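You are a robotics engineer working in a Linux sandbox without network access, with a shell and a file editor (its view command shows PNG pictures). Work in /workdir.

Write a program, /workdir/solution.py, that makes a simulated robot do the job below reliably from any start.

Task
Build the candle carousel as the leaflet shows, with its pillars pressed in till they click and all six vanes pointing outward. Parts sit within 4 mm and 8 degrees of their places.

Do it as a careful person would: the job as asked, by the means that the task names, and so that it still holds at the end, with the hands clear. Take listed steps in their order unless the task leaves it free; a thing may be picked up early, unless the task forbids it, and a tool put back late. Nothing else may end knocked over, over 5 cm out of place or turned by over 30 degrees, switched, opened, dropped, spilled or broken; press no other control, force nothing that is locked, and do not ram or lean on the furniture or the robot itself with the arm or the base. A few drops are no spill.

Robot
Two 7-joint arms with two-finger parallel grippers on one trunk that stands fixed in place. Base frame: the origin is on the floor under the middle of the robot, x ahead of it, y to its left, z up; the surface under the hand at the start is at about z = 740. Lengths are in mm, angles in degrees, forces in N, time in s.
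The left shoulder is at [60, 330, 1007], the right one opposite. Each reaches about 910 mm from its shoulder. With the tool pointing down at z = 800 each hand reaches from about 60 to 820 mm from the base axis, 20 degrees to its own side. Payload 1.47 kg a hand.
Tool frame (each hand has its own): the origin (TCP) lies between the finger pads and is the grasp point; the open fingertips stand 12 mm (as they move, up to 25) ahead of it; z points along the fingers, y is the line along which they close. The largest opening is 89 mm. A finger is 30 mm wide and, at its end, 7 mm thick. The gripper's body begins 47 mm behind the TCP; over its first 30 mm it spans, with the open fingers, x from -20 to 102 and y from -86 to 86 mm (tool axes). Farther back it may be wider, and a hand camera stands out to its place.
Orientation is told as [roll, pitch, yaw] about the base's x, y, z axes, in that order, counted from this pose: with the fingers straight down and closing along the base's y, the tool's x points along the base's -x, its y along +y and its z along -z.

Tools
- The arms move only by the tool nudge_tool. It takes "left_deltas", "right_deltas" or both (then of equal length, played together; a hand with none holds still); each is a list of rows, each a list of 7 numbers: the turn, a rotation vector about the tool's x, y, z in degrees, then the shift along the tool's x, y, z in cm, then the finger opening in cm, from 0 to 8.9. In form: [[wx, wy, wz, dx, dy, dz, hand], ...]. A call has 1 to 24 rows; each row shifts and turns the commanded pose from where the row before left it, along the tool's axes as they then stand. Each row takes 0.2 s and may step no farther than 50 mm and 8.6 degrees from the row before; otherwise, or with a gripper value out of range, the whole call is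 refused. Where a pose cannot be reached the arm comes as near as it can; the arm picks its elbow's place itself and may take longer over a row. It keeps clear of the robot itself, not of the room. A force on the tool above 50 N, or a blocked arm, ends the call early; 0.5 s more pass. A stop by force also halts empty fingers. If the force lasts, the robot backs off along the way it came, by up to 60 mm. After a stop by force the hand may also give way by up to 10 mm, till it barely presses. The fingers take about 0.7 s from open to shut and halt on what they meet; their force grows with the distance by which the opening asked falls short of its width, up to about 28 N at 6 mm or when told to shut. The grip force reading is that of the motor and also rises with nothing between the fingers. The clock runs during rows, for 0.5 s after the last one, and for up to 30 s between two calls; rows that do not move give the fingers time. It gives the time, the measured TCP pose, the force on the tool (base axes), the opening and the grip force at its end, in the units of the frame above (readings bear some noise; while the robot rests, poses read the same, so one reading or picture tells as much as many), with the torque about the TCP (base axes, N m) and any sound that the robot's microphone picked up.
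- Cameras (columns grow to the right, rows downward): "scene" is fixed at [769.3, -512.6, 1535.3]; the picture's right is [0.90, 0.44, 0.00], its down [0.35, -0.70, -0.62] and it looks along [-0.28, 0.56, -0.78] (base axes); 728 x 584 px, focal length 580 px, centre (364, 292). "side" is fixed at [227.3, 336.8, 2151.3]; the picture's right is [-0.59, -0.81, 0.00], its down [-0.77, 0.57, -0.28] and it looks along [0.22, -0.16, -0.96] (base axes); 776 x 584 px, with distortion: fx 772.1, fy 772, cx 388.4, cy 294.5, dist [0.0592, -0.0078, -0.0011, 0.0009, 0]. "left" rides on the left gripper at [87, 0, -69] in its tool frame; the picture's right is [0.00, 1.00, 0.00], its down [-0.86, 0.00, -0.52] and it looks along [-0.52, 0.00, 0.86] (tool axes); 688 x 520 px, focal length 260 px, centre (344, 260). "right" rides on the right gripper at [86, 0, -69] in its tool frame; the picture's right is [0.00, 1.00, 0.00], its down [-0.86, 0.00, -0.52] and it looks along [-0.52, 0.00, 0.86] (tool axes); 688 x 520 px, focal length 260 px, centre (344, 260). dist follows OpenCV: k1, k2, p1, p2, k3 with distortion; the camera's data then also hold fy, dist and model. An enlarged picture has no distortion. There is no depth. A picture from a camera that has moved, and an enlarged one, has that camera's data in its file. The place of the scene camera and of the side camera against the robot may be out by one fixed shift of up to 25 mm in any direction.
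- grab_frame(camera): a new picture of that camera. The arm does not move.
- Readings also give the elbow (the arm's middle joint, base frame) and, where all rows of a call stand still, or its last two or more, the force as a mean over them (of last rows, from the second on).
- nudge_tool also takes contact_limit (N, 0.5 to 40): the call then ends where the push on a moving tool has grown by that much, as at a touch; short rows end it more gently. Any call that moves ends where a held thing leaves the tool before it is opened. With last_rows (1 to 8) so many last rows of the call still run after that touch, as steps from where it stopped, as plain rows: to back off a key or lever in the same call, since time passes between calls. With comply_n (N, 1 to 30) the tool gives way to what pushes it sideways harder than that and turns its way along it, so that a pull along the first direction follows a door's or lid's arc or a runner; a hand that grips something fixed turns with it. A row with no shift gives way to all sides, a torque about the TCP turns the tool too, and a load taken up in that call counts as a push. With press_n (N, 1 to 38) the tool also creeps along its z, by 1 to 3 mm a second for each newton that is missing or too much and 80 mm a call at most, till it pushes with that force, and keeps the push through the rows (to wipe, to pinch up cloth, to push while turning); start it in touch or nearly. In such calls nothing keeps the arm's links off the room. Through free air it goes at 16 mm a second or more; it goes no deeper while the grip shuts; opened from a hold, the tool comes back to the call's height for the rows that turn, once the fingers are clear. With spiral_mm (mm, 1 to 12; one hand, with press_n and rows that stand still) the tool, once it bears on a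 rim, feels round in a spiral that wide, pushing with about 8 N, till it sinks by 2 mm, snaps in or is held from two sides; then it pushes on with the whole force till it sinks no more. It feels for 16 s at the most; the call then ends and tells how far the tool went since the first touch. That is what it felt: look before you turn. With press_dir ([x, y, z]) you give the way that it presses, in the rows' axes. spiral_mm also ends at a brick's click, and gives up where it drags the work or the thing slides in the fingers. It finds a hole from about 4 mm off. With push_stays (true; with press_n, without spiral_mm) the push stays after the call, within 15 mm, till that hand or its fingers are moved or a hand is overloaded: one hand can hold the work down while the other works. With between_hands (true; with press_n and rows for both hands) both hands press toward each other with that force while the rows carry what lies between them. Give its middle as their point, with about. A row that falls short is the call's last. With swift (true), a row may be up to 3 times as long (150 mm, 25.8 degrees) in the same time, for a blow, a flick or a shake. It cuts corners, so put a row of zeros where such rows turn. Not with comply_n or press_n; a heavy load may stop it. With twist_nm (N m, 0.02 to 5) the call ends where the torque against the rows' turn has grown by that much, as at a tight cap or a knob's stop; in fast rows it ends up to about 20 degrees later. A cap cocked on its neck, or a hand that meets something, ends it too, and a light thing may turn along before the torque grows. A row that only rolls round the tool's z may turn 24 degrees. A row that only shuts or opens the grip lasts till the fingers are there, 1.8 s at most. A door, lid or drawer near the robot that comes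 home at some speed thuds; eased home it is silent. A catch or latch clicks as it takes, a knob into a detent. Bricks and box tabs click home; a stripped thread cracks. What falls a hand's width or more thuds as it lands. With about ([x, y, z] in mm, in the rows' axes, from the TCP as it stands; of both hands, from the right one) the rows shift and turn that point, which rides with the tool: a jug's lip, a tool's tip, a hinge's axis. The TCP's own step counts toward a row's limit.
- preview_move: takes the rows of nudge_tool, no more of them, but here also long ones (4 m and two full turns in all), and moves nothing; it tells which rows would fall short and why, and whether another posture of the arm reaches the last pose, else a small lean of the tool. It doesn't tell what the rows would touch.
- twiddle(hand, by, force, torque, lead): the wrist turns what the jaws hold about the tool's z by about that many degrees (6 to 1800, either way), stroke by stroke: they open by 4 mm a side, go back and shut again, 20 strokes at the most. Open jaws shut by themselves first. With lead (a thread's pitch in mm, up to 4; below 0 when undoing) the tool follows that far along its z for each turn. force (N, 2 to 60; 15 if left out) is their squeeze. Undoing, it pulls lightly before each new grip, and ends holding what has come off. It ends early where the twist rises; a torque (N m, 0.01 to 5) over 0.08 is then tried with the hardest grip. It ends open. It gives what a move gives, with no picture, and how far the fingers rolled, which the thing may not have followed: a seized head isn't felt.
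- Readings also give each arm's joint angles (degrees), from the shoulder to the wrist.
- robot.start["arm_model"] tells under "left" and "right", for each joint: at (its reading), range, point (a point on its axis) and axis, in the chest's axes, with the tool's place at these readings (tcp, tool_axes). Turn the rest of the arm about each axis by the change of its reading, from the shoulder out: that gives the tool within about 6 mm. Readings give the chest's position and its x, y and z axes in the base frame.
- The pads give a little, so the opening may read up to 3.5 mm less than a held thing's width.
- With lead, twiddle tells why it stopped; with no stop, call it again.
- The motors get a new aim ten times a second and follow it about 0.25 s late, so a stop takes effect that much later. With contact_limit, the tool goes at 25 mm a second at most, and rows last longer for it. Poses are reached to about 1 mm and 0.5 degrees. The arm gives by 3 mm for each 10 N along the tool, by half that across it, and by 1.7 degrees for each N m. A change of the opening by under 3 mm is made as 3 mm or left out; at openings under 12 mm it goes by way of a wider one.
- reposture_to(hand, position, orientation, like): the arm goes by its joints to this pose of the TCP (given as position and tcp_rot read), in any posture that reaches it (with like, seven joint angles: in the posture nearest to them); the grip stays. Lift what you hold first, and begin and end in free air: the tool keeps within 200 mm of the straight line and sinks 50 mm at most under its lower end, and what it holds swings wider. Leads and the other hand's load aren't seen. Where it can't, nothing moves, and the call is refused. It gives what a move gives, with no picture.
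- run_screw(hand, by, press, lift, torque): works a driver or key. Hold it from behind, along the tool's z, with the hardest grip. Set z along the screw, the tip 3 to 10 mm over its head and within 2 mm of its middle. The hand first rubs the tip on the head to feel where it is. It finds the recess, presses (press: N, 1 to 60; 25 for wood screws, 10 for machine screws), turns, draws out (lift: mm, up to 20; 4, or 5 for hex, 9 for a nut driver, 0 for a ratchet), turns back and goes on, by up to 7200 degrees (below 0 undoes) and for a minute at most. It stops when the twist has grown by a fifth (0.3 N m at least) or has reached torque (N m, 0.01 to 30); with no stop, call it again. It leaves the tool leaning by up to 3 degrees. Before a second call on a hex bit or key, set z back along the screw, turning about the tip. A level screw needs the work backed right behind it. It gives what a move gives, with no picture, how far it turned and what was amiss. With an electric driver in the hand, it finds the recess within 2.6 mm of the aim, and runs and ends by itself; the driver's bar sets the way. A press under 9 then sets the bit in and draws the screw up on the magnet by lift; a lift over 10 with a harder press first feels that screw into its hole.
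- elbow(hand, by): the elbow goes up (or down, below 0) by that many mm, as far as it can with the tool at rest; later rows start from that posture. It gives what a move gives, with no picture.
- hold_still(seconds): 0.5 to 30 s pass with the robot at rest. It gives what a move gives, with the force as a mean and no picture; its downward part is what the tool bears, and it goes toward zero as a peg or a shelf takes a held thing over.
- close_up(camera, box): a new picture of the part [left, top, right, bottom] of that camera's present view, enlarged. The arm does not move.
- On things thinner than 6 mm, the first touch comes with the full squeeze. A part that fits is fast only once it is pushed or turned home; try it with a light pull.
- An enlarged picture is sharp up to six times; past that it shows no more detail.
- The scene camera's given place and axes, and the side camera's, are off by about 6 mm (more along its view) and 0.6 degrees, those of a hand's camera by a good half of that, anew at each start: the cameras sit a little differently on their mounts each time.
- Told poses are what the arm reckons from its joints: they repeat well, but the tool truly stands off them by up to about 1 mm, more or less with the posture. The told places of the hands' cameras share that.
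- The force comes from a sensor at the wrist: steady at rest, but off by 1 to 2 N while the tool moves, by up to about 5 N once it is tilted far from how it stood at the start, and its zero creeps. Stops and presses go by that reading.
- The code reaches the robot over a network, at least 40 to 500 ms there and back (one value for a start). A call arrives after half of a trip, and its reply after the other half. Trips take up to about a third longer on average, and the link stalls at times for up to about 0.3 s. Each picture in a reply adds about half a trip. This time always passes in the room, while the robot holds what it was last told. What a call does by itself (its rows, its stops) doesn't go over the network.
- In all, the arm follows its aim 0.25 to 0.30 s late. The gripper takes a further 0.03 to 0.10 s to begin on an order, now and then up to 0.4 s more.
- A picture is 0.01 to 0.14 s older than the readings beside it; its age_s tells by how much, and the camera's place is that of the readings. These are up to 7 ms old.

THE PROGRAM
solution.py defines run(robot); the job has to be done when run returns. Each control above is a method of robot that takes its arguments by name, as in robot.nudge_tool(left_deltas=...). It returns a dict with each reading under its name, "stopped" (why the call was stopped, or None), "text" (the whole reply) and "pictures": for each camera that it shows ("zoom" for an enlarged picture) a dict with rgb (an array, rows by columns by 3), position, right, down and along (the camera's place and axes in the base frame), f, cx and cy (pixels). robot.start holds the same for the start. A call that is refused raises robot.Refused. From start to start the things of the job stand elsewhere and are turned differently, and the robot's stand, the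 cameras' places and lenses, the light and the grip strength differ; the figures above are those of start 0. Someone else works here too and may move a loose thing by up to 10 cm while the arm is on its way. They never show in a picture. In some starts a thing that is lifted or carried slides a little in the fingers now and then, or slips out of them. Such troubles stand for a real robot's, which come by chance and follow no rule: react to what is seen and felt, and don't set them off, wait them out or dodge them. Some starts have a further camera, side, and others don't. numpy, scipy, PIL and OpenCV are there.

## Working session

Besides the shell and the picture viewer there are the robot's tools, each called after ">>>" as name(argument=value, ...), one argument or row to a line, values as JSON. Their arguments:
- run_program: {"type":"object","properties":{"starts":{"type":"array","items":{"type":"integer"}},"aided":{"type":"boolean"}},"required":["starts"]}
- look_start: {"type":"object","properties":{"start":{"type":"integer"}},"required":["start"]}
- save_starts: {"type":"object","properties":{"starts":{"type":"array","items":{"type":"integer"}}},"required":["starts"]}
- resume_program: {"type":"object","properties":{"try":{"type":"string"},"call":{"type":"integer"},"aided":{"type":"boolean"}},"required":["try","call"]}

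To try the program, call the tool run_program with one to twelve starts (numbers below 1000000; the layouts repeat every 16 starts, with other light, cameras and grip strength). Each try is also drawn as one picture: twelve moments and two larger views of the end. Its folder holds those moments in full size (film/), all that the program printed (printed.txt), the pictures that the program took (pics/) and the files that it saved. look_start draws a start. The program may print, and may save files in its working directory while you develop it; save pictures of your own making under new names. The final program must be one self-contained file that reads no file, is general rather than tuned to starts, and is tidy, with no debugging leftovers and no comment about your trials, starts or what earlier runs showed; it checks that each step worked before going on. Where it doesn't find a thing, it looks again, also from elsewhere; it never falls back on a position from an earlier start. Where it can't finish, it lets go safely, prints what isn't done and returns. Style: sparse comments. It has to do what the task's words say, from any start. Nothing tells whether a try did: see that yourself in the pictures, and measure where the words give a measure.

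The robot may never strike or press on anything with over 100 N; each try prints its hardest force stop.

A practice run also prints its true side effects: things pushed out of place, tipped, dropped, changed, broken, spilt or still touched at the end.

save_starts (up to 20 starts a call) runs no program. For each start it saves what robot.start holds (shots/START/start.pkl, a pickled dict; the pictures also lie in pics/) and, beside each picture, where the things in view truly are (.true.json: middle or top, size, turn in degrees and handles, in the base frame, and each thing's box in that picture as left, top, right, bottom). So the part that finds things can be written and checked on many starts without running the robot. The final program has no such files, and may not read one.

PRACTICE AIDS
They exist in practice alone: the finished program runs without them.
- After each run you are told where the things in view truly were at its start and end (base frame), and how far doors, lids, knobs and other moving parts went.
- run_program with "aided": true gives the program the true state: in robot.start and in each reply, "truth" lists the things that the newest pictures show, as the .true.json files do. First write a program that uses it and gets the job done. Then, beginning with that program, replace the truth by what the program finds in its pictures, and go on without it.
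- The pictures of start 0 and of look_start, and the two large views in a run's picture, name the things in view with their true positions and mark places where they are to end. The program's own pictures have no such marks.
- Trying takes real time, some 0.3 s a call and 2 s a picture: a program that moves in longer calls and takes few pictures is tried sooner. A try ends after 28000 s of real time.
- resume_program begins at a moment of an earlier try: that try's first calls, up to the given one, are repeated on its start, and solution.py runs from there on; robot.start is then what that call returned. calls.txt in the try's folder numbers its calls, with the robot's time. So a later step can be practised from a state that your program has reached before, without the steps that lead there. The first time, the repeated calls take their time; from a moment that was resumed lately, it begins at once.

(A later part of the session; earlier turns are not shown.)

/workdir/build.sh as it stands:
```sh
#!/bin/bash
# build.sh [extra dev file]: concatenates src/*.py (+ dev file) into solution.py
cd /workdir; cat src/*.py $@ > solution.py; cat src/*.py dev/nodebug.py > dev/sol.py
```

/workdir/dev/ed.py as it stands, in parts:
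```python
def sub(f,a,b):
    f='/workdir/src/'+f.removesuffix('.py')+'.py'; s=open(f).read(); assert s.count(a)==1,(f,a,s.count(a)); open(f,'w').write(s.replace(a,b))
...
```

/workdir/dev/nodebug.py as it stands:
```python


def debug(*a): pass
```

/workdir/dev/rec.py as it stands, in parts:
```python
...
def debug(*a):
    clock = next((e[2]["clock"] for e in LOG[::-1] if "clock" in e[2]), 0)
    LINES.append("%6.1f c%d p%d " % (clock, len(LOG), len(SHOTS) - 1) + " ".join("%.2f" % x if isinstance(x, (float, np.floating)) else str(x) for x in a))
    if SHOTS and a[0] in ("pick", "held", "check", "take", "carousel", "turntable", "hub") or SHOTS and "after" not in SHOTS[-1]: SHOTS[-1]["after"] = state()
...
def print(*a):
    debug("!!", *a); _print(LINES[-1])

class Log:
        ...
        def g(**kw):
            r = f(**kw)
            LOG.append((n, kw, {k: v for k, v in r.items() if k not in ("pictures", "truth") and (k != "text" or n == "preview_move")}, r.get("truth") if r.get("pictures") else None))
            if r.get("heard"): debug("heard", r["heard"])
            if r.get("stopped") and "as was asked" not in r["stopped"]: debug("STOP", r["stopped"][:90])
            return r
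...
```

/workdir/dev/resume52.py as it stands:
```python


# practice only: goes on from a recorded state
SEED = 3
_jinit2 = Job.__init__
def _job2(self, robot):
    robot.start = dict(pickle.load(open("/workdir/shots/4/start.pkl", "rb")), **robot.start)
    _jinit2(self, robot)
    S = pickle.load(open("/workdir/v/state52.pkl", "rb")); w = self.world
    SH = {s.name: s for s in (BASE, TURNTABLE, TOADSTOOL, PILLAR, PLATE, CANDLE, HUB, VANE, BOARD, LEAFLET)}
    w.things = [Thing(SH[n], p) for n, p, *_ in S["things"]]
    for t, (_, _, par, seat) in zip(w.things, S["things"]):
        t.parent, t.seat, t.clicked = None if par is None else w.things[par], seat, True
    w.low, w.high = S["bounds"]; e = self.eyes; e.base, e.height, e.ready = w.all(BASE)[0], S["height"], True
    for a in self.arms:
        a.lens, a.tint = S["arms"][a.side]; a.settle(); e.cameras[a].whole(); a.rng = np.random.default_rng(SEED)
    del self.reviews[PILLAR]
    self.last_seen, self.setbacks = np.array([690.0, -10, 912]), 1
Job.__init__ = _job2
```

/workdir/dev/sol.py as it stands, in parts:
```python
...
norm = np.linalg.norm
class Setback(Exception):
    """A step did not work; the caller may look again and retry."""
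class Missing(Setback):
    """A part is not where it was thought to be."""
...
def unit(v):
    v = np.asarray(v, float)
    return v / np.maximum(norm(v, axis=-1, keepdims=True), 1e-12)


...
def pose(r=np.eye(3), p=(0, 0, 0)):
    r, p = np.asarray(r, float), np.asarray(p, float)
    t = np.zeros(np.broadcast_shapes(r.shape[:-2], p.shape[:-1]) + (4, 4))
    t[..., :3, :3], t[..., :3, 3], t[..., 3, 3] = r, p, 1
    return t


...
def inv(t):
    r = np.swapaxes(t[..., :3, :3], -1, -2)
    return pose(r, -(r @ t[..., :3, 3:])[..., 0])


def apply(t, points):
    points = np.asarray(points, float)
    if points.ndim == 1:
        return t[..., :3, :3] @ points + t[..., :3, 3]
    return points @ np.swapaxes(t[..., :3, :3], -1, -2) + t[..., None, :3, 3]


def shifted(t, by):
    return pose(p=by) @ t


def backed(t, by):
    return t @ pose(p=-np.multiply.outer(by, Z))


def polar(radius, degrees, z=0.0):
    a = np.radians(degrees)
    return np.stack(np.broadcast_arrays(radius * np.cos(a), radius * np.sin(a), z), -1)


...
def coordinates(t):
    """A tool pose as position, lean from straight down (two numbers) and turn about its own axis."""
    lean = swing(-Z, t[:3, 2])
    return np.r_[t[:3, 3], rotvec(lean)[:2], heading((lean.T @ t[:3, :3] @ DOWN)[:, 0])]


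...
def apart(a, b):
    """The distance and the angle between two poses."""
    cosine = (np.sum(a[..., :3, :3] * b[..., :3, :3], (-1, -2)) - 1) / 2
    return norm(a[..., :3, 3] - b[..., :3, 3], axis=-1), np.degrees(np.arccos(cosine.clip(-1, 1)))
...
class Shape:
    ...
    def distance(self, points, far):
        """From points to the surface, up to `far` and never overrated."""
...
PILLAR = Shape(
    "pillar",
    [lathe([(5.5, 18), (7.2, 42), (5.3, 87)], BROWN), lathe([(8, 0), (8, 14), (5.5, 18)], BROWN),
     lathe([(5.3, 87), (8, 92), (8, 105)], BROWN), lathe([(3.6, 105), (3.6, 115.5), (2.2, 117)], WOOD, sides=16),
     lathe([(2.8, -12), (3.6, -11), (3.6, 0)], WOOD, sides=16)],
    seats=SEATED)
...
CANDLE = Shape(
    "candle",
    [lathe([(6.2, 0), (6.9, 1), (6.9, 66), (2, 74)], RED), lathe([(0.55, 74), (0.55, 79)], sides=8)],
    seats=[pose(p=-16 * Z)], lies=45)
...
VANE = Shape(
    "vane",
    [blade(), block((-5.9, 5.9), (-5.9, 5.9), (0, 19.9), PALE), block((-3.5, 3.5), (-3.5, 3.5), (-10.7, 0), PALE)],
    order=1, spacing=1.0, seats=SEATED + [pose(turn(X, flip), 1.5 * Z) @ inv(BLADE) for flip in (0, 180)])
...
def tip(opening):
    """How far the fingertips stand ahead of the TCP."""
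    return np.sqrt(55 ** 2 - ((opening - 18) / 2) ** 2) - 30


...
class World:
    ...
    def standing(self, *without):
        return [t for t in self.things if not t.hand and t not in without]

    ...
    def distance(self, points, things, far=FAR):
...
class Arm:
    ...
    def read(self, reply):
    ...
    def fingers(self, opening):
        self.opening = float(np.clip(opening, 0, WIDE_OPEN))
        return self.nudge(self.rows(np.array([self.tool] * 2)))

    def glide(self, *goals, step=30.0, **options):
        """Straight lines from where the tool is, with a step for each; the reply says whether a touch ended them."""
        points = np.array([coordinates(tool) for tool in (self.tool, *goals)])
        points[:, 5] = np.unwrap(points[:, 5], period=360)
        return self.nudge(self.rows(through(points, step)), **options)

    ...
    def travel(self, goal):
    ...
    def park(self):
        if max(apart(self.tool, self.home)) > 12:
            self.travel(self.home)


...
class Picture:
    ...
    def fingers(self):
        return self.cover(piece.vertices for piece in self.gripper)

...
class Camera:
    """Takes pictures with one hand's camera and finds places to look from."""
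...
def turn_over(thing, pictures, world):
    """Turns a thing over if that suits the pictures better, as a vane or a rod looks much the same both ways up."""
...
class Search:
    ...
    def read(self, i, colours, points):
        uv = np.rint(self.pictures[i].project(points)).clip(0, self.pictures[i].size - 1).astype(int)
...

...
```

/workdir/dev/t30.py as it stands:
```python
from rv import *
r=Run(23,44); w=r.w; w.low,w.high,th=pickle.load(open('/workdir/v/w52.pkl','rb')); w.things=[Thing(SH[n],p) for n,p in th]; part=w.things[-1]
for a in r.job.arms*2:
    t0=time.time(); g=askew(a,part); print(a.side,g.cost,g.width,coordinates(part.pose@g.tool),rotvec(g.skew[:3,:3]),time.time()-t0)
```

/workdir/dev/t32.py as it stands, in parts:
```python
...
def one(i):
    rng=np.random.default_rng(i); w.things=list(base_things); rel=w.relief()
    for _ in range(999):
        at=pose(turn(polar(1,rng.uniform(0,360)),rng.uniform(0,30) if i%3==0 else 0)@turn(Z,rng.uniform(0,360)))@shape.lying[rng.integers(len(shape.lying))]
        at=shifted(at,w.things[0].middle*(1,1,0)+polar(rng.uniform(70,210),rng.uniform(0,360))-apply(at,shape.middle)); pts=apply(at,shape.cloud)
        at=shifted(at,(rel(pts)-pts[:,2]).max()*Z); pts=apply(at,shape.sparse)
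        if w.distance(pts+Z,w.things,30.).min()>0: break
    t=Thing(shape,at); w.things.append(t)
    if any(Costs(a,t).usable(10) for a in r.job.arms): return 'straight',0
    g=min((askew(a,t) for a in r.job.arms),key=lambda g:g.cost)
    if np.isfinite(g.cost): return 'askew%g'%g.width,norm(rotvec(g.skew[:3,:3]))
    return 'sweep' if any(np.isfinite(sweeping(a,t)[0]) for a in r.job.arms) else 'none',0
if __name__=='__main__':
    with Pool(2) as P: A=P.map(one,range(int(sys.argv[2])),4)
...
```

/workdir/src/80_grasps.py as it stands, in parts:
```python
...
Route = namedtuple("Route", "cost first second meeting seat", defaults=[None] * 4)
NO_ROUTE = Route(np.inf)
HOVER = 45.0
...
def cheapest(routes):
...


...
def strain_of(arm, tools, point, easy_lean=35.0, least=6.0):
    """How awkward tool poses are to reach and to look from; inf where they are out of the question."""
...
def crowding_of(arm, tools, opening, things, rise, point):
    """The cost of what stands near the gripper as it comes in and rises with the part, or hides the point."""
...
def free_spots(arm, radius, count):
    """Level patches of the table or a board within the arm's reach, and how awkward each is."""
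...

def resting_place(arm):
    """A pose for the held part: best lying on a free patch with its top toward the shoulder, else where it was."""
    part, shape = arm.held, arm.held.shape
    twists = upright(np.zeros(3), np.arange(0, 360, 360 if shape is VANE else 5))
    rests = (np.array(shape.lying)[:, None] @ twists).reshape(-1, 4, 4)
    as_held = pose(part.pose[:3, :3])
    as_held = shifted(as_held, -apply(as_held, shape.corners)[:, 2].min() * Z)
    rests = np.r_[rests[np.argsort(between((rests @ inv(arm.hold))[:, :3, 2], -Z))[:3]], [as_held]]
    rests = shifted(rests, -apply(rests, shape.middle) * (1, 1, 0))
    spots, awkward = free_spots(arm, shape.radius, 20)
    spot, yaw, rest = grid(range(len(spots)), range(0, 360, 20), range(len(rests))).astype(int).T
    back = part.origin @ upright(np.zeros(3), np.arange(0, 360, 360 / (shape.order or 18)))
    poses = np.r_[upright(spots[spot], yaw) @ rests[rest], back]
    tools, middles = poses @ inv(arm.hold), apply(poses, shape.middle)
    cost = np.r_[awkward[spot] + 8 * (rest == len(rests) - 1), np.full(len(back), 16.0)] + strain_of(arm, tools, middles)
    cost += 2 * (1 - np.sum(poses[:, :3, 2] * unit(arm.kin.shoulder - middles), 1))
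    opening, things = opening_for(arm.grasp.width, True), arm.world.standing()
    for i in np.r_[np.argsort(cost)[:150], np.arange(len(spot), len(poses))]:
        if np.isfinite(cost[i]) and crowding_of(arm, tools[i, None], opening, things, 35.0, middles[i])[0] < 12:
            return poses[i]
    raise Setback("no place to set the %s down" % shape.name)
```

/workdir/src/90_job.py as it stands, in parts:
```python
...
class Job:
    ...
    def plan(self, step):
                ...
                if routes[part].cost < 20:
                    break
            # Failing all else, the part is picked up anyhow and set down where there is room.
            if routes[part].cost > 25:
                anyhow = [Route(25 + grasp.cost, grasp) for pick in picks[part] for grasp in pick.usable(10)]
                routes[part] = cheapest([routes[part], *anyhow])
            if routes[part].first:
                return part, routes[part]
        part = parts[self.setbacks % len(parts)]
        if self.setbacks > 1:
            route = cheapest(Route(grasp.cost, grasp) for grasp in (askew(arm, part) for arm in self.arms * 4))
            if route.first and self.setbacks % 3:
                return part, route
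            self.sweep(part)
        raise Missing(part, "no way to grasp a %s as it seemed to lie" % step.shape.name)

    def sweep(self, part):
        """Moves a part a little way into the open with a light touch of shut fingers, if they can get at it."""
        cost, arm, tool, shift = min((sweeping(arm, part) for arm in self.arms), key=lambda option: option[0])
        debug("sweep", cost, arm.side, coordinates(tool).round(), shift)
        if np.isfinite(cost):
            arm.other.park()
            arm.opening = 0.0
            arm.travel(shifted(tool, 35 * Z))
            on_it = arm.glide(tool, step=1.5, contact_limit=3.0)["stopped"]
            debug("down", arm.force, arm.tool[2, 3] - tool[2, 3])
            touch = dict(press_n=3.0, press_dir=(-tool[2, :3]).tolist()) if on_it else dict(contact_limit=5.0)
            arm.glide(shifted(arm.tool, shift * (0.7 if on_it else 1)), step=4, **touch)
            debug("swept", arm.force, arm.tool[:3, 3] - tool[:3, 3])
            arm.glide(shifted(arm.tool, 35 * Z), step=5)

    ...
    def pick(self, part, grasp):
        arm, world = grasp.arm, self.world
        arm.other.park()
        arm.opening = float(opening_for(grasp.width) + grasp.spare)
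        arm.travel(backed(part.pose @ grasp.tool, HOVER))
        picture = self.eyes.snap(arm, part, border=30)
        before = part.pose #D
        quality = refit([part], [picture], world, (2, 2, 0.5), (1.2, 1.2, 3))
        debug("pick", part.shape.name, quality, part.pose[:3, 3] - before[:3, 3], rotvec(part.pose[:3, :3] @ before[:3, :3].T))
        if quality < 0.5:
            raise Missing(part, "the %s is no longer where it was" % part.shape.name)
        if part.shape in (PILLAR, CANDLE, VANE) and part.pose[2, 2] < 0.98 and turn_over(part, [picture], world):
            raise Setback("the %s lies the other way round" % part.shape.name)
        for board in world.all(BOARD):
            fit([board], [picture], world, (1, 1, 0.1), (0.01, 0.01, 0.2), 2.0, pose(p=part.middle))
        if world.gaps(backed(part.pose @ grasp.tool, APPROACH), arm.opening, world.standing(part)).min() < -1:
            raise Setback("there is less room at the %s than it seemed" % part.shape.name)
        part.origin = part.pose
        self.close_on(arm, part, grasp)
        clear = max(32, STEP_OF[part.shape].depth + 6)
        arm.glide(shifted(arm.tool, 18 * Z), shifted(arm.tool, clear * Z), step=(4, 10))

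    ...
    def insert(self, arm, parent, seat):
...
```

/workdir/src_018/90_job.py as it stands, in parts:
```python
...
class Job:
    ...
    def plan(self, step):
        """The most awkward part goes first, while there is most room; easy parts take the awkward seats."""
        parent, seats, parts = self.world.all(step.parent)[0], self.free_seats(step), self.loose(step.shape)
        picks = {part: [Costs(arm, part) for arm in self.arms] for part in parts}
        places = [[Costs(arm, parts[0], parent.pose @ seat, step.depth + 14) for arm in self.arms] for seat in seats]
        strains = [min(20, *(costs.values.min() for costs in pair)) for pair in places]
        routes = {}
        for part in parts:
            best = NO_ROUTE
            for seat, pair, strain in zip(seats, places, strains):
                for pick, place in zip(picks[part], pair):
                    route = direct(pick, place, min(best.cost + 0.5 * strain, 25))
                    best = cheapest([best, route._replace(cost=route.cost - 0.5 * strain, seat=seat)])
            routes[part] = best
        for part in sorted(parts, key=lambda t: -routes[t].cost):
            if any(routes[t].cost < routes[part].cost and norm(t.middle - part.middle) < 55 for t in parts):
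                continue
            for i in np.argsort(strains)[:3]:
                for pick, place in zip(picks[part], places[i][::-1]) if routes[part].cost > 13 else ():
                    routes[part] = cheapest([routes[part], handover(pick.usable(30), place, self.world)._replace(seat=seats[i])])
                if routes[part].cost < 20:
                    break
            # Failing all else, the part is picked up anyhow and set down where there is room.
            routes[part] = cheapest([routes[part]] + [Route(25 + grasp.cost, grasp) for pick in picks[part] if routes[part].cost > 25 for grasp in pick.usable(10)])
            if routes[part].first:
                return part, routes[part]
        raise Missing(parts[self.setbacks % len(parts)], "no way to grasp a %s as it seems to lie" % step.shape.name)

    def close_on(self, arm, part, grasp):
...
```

View /workdir/v/a.png

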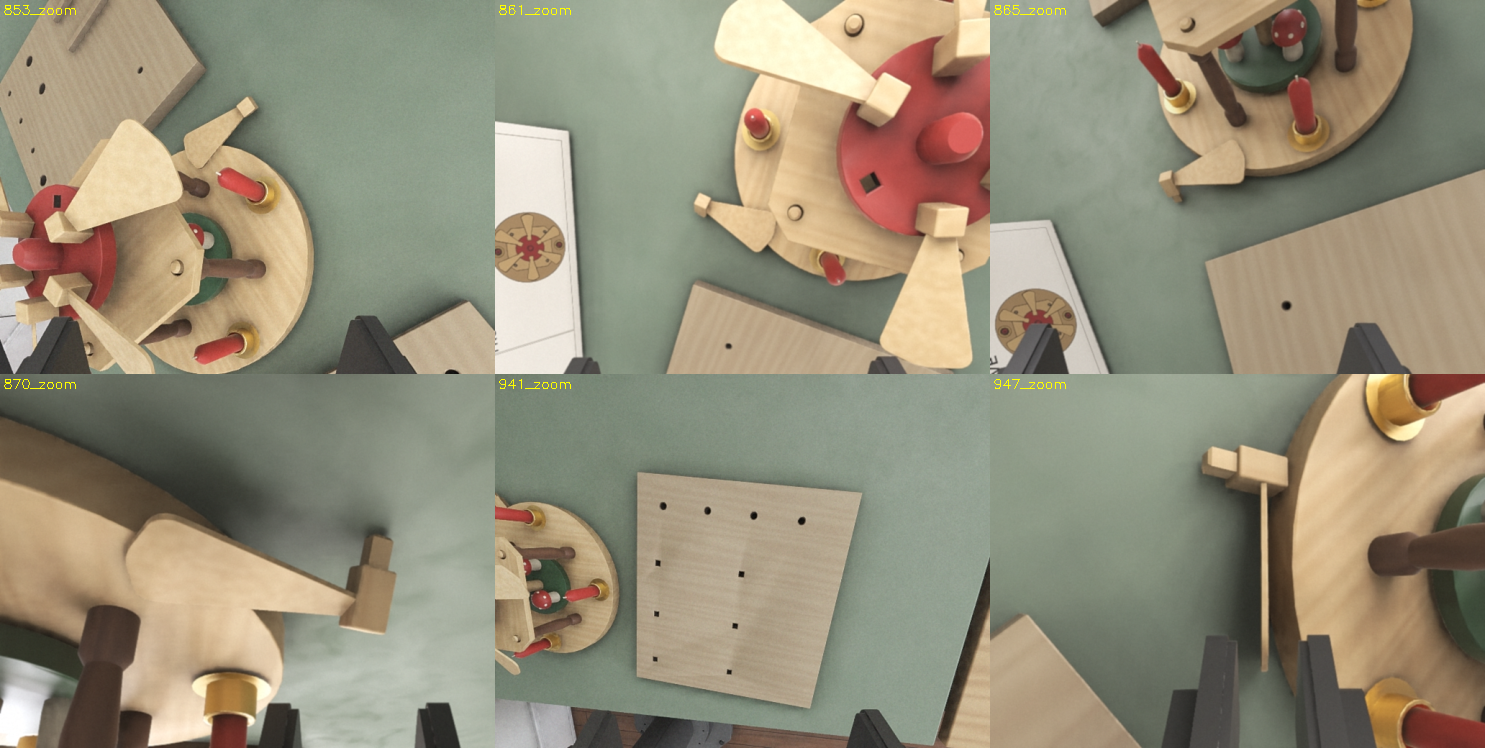

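```bash
cd /workdir; cp src_024/80_grasps.py src/80_grasps.py; cp src_024/90_job.py src/90_job.py; python3 - <<'E'
import sys; sys.path.insert(0,'dev')
from ed import *
sub('90_job','''            raise Missing(part, "the %s is no longer where it was" % part.shape.name)
''','''            raise Missing(part, "the %s is no longer where it was" % part.shape.name)
        if part.shape in (PILLAR, CANDLE, VANE) and part.pose[2, 2] < 0.98 and turn_over(part, [picture], world):
            raise Setback("the %s lies the other way round" % part.shape.name)
''')
sub('80_grasps','''NO_ROUTE = Route''','''Slide = namedtuple("Slide", "cost arm tool opening shift")
NO_ROUTE = Route''')
sub('80_grasps','''def resting_place(arm):''','''def ways_to_the_open(arm, part):
    """Level shifts for a part, each in six stages, and a cost that is low for free ways toward a free patch."""
    points = apply(part.pose, part.shape.sparse) + 4 * Z
    ways = polar(60, np.arange(0, 360, 15.0))[:, None] * np.linspace(0, 1, 6)[:, None]
    spots, awkward = free_spots(arm, part.shape.radius, 300)
    uphill, left = np.maximum(spots[:, 2] - points[:, 2].min(), 0), norm(part.middle + ways[:, -1:] - spots, axis=2)
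    gaps = arm.world.distance(points + ways[:, :, None], arm.world.standing(part)).min(2)
    costs = (awkward + uphill + left / 12).min(1, initial=99) + 3 * (gaps[:, 0] - gaps.min(1))
    best = np.argsort(costs)[:14]
    return ways[best], costs[best]


def sliding(arm, part, opening, count=3000):
    """The best way to slide a part that has no proper grasp: open fingers pinch it anyhow, shut ones push it."""
    world, rng, points = arm.world, arm.rng, apply(part.pose, part.shape.sparse)
    ways, cost = (np.resize(values, (count, *values.shape[1:])) for values in ways_to_the_open(arm, part))
    aims = rng.choice(points, count) + rng.normal((0, 0, -5), 4, (count, 3))
    tools = backed(pose(rng.choice(Camera.ATTITUDES, count), aims), tip(0))
    x, y, z = np.moveaxis(apply(inv(tools), points), 2, 0)
    bite = np.max(np.minimum(15 - np.abs(x), tip(0) - z) * (np.abs(y) < max(opening / 2, 7)), 1)
    cost += strain_of(arm, tools, part.middle) + np.where(bite > 3, 30 * np.exp(-np.abs(bite) / 5), np.inf)
    if not opening:
        tools = shifted(tools, -ways[:, 2])
        cost += 5 + (np.cross(aims - part.middle, unit(ways[:, -1]))[:, 2] / 18) ** 2
    cost[world.gaps(tools, opening, world.standing()) < 1.5] = np.inf
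    some = np.argsort(cost)[:100]
    passed = shifted(tools[some, None], ways[some]).reshape(-1, 4, 4)
    cost = cost[some] + crowding_of(arm, tools[some], opening, world.standing(), 0.0, part.middle)
    cost += crowding_of(arm, passed, opening, world.standing(part), 0.0, part.middle).reshape(len(some), -1).max(1)
    best = some[cost.argmin()]
    return Slide(cost.min(), arm, tools[best], opening, ways[best, -1])


def resting_place(arm):''')
sub('90_job','''        raise Missing(parts[self.setbacks % len(parts)], "no way to grasp a %s as it seems to lie" % step.shape.name)
''','''        part = parts[self.setbacks % len(parts)]
        if self.setbacks > 1:
            self.slide(part)
        raise Missing(part, "no way to grasp a %s as it seemed to lie" % step.shape.name)

    def slide(self, part):
        """Slides a part a little way into the open, if the fingers can get at it."""
        slide = cheapest(sliding(arm, part, opening) for arm in self.arms for opening in (0.0, 22.0, 28.0, 36.0))
        if slide is not NO_ROUTE:
            arm = slide.arm
            debug("slide", slide.cost, arm.side, slide.opening, coordinates(slide.tool).round(), slide.shift)
            arm.other.park()
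            arm.opening = slide.opening
            arm.travel(backed(slide.tool, HOVER))
            arm.glide(backed(slide.tool, 25), slide.tool, step=(4, 1.5), contact_limit=4.0)
            arm.fingers(0)
            debug("down", arm.force, apart(arm.tool, slide.tool)[0], arm.width)
            arm.glide(shifted(arm.tool, slide.shift + 2 * Z), step=3, contact_limit=7.0)
            debug("slid", arm.force, arm.tool[:3, 3] - slide.tool[:3, 3], arm.width)
            arm.fingers(slide.opening)
            arm.glide(backed(arm.tool, HOVER), step=5)
''')
E
./build.sh dev/rec.py dev/resume52.py; python3 - <<'E'
s=open('/workdir/dev/t32.py').read()
a=s.index("    g=min((askew"); b=s.index("if __name__")
s=s[:a]+"""    g=cheapest(sliding(a,t,o) for a in r.job.arms for o in (0.,22.,28.,36.))
    return ('none',0) if g is NO_ROUTE else ('pinch' if g.opening else 'push',g.cost)
"""+s[b:]
open('/workdir/dev/t32.py','w').write(s)
s=open('/workdir/dev/t30.py').read()
s=s[:s.index('for a in r.job')]+"""for a in r.job.arms:
  for o in (0.,22.,28.,36.):
    t0=time.time(); g=sliding(a,part,o); print(a.side,o,g.cost,coordinates(g.tool),g.shift,time.time()-t0)
"""
open('/workdir/dev/t30.py','w').write(s)
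E
cd dev; export OPENBLAS_NUM_THREADS=1; python3 t30.py; time python3 t32.py vane 100; python3 t32.py pillar 60
```

```text
left 0.0 inf [689.71  86.84 771.74 -45.     0.    60.  ] [ 30.   -51.96   0.  ] 4.661735773086548
left 22.0 inf [735.87  23.88 766.44 -31.82  31.82 100.  ] [-15.53  57.96   0.  ] 3.4043142795562744
left 28.0 inf [749.54  39.04 781.87 -30.     0.   -20.  ] [-42.43  42.43   0.  ] 3.6938984394073486
left 36.0 inf [767.65  28.75 780.25 -31.82 -31.82 -20.  ] [51.96 30.    0.  ] 3.6883411407470703
right 0.0 inf [705.7   10.56 770.39  31.82 -31.82 140.  ] [-30.    51.96   0.  ] 3.875636100769043
right 22.0 inf [735.87  23.88 766.44 -31.82  31.82 100.  ] [-30.    51.96   0.  ] 3.40154767036438
right 28.0 inf [777.79  20.9  773.34   0.    15.    80.  ] [-30.    51.96   0.  ] 3.6956374645233154
right 36.0 inf [712.23   6.17 775.53  31.82 -31.82 -80.  ] [-30.    51.96   0.  ] 3.772406816482544
vane {'pinch': (22, 25), 'none': (6, 0), 'straight': (68, 0), 'push': (4, 45)}
pillar {'none': (5, 0), 'push': (3, 58), 'straight': (52, 0)}
real	7m24.353s
user	12m52.158s
sys	0m25.530s
```

```bash
cd /workdir && ls && ls dev src keep && wc -l src/* && cat build.sh && cat dev/t30.py && cat dev/resume52.py
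```

```text
build.sh
dev
keep
mont.py
pics
runs
shots
solution.py
src
src_016
src_017
src_018
src_019
src_020
src_022
src_023
src_024
start0
truths.py
v
dev:
cal.pkl
cal1.py
cal2.py
col.py
data.py
dls.py
dv.py
e1.py
e2.py
e3.py
e4.py
e5.py
e6.py
ed.py
final.py
found0.pkl
found1.pkl
found10.pkl
found11.pkl
found12.pkl
found13.pkl
found14.pkl
found15.pkl
found2.pkl
found3.pkl
found4.pkl
found5.pkl
found6.pkl
found7.pkl
found8.pkl
found9.pkl
kin.py
lib0.py
m1.py
m2.py
m3.py
mk52.py
near.py
nodebug.py
norec.py
old
pv.py
q.py
rec.py
resume52.py
rv.py
setdown.py
slabs.pkl
sol.py
sol_before.py
stats.py
t1.py
t10.py
t11.py
t12.py
t13.py
t14.py
t15.py
t16.py
t17.py
t18.py
t19.py
t2.py
t20.py
t21.py
t22.py
t23.py
t24.py
t25.py
t26.py
t27.py
t28.py
t29.py
t3.py
t30.py
t31.py
t32.py
t4.py
t5.py
t6.py
t7.out
t7.py
t8.py
t9.py
tab.py
wall.py
wrap.py

keep:
019_start20
019_start21
019_start23
019_start24
019_start25
019_start26
final_024.py

src:
10_geom.py
20_parts.py
30_kin.py
40_world.py
50_arm.py
60_picture.py
70_fit.py
75_search.py
80_grasps.py
85_steps.py
88_eyes.py
90_job.py
   148 src/10_geom.py
   193 src/20_parts.py
   124 src/30_kin.py
    83 src/40_world.py
   214 src/50_arm.py
   164 src/60_picture.py
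   212 src/70_fit.py
   200 src/75_search.py
   357 src/80_grasps.py
    19 src/85_steps.py
   216 src/88_eyes.py
   403 src/90_job.py
  2333 total
#!/bin/bash
# build.sh [extra dev file]: concatenates src/*.py (+ dev file) into solution.py
cd /workdir; cat src/*.py $@ > solution.py; cat src/*.py dev/nodebug.py > dev/sol.py
from rv import *
r=Run(23,44); w=r.w; w.low,w.high,th=pickle.load(open('/workdir/v/w52.pkl','rb')); w.things=[Thing(SH[n],p) for n,p in th]; part=w.things[-1]
for a in r.job.arms:
  for o in (0.,22.,28.,36.):
    t0=time.time(); g=sliding(a,part,o); print(a.side,o,g.cost,coordinates(g.tool),g.shift,time.time()-t0)


# practice only: goes on from a recorded state
SEED = 3
_jinit2 = Job.__init__
def _job2(self, robot):
    robot.start = dict(pickle.load(open("/workdir/shots/4/start.pkl", "rb")), **robot.start)
    _jinit2(self, robot)
    S = pickle.load(open("/workdir/v/state52.pkl", "rb")); w = self.world
    SH = {s.name: s for s in (BASE, TURNTABLE, TOADSTOOL, PILLAR, PLATE, CANDLE, HUB, VANE, BOARD, LEAFLET)}
    w.things = [Thing(SH[n], p) for n, p, *_ in S["things"]]
    for t, (_, _, par, seat) in zip(w.things, S["things"]):
        t.parent, t.seat, t.clicked = None if par is None else w.things[par], seat, True
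    w.low, w.high = S["bounds"]; e = self.eyes; e.base, e.height, e.ready = w.all(BASE)[0], S["height"], True
    for a in self.arms:
        a.lens, a.tint = S["arms"][a.side]; a.settle(); e.cameras[a].whole(); a.rng = np.random.default_rng(SEED)
    del self.reviews[PILLAR]
    self.last_seen, self.setbacks = np.array([690.0, -10, 912]), 1
Job.__init__ = _job2
```

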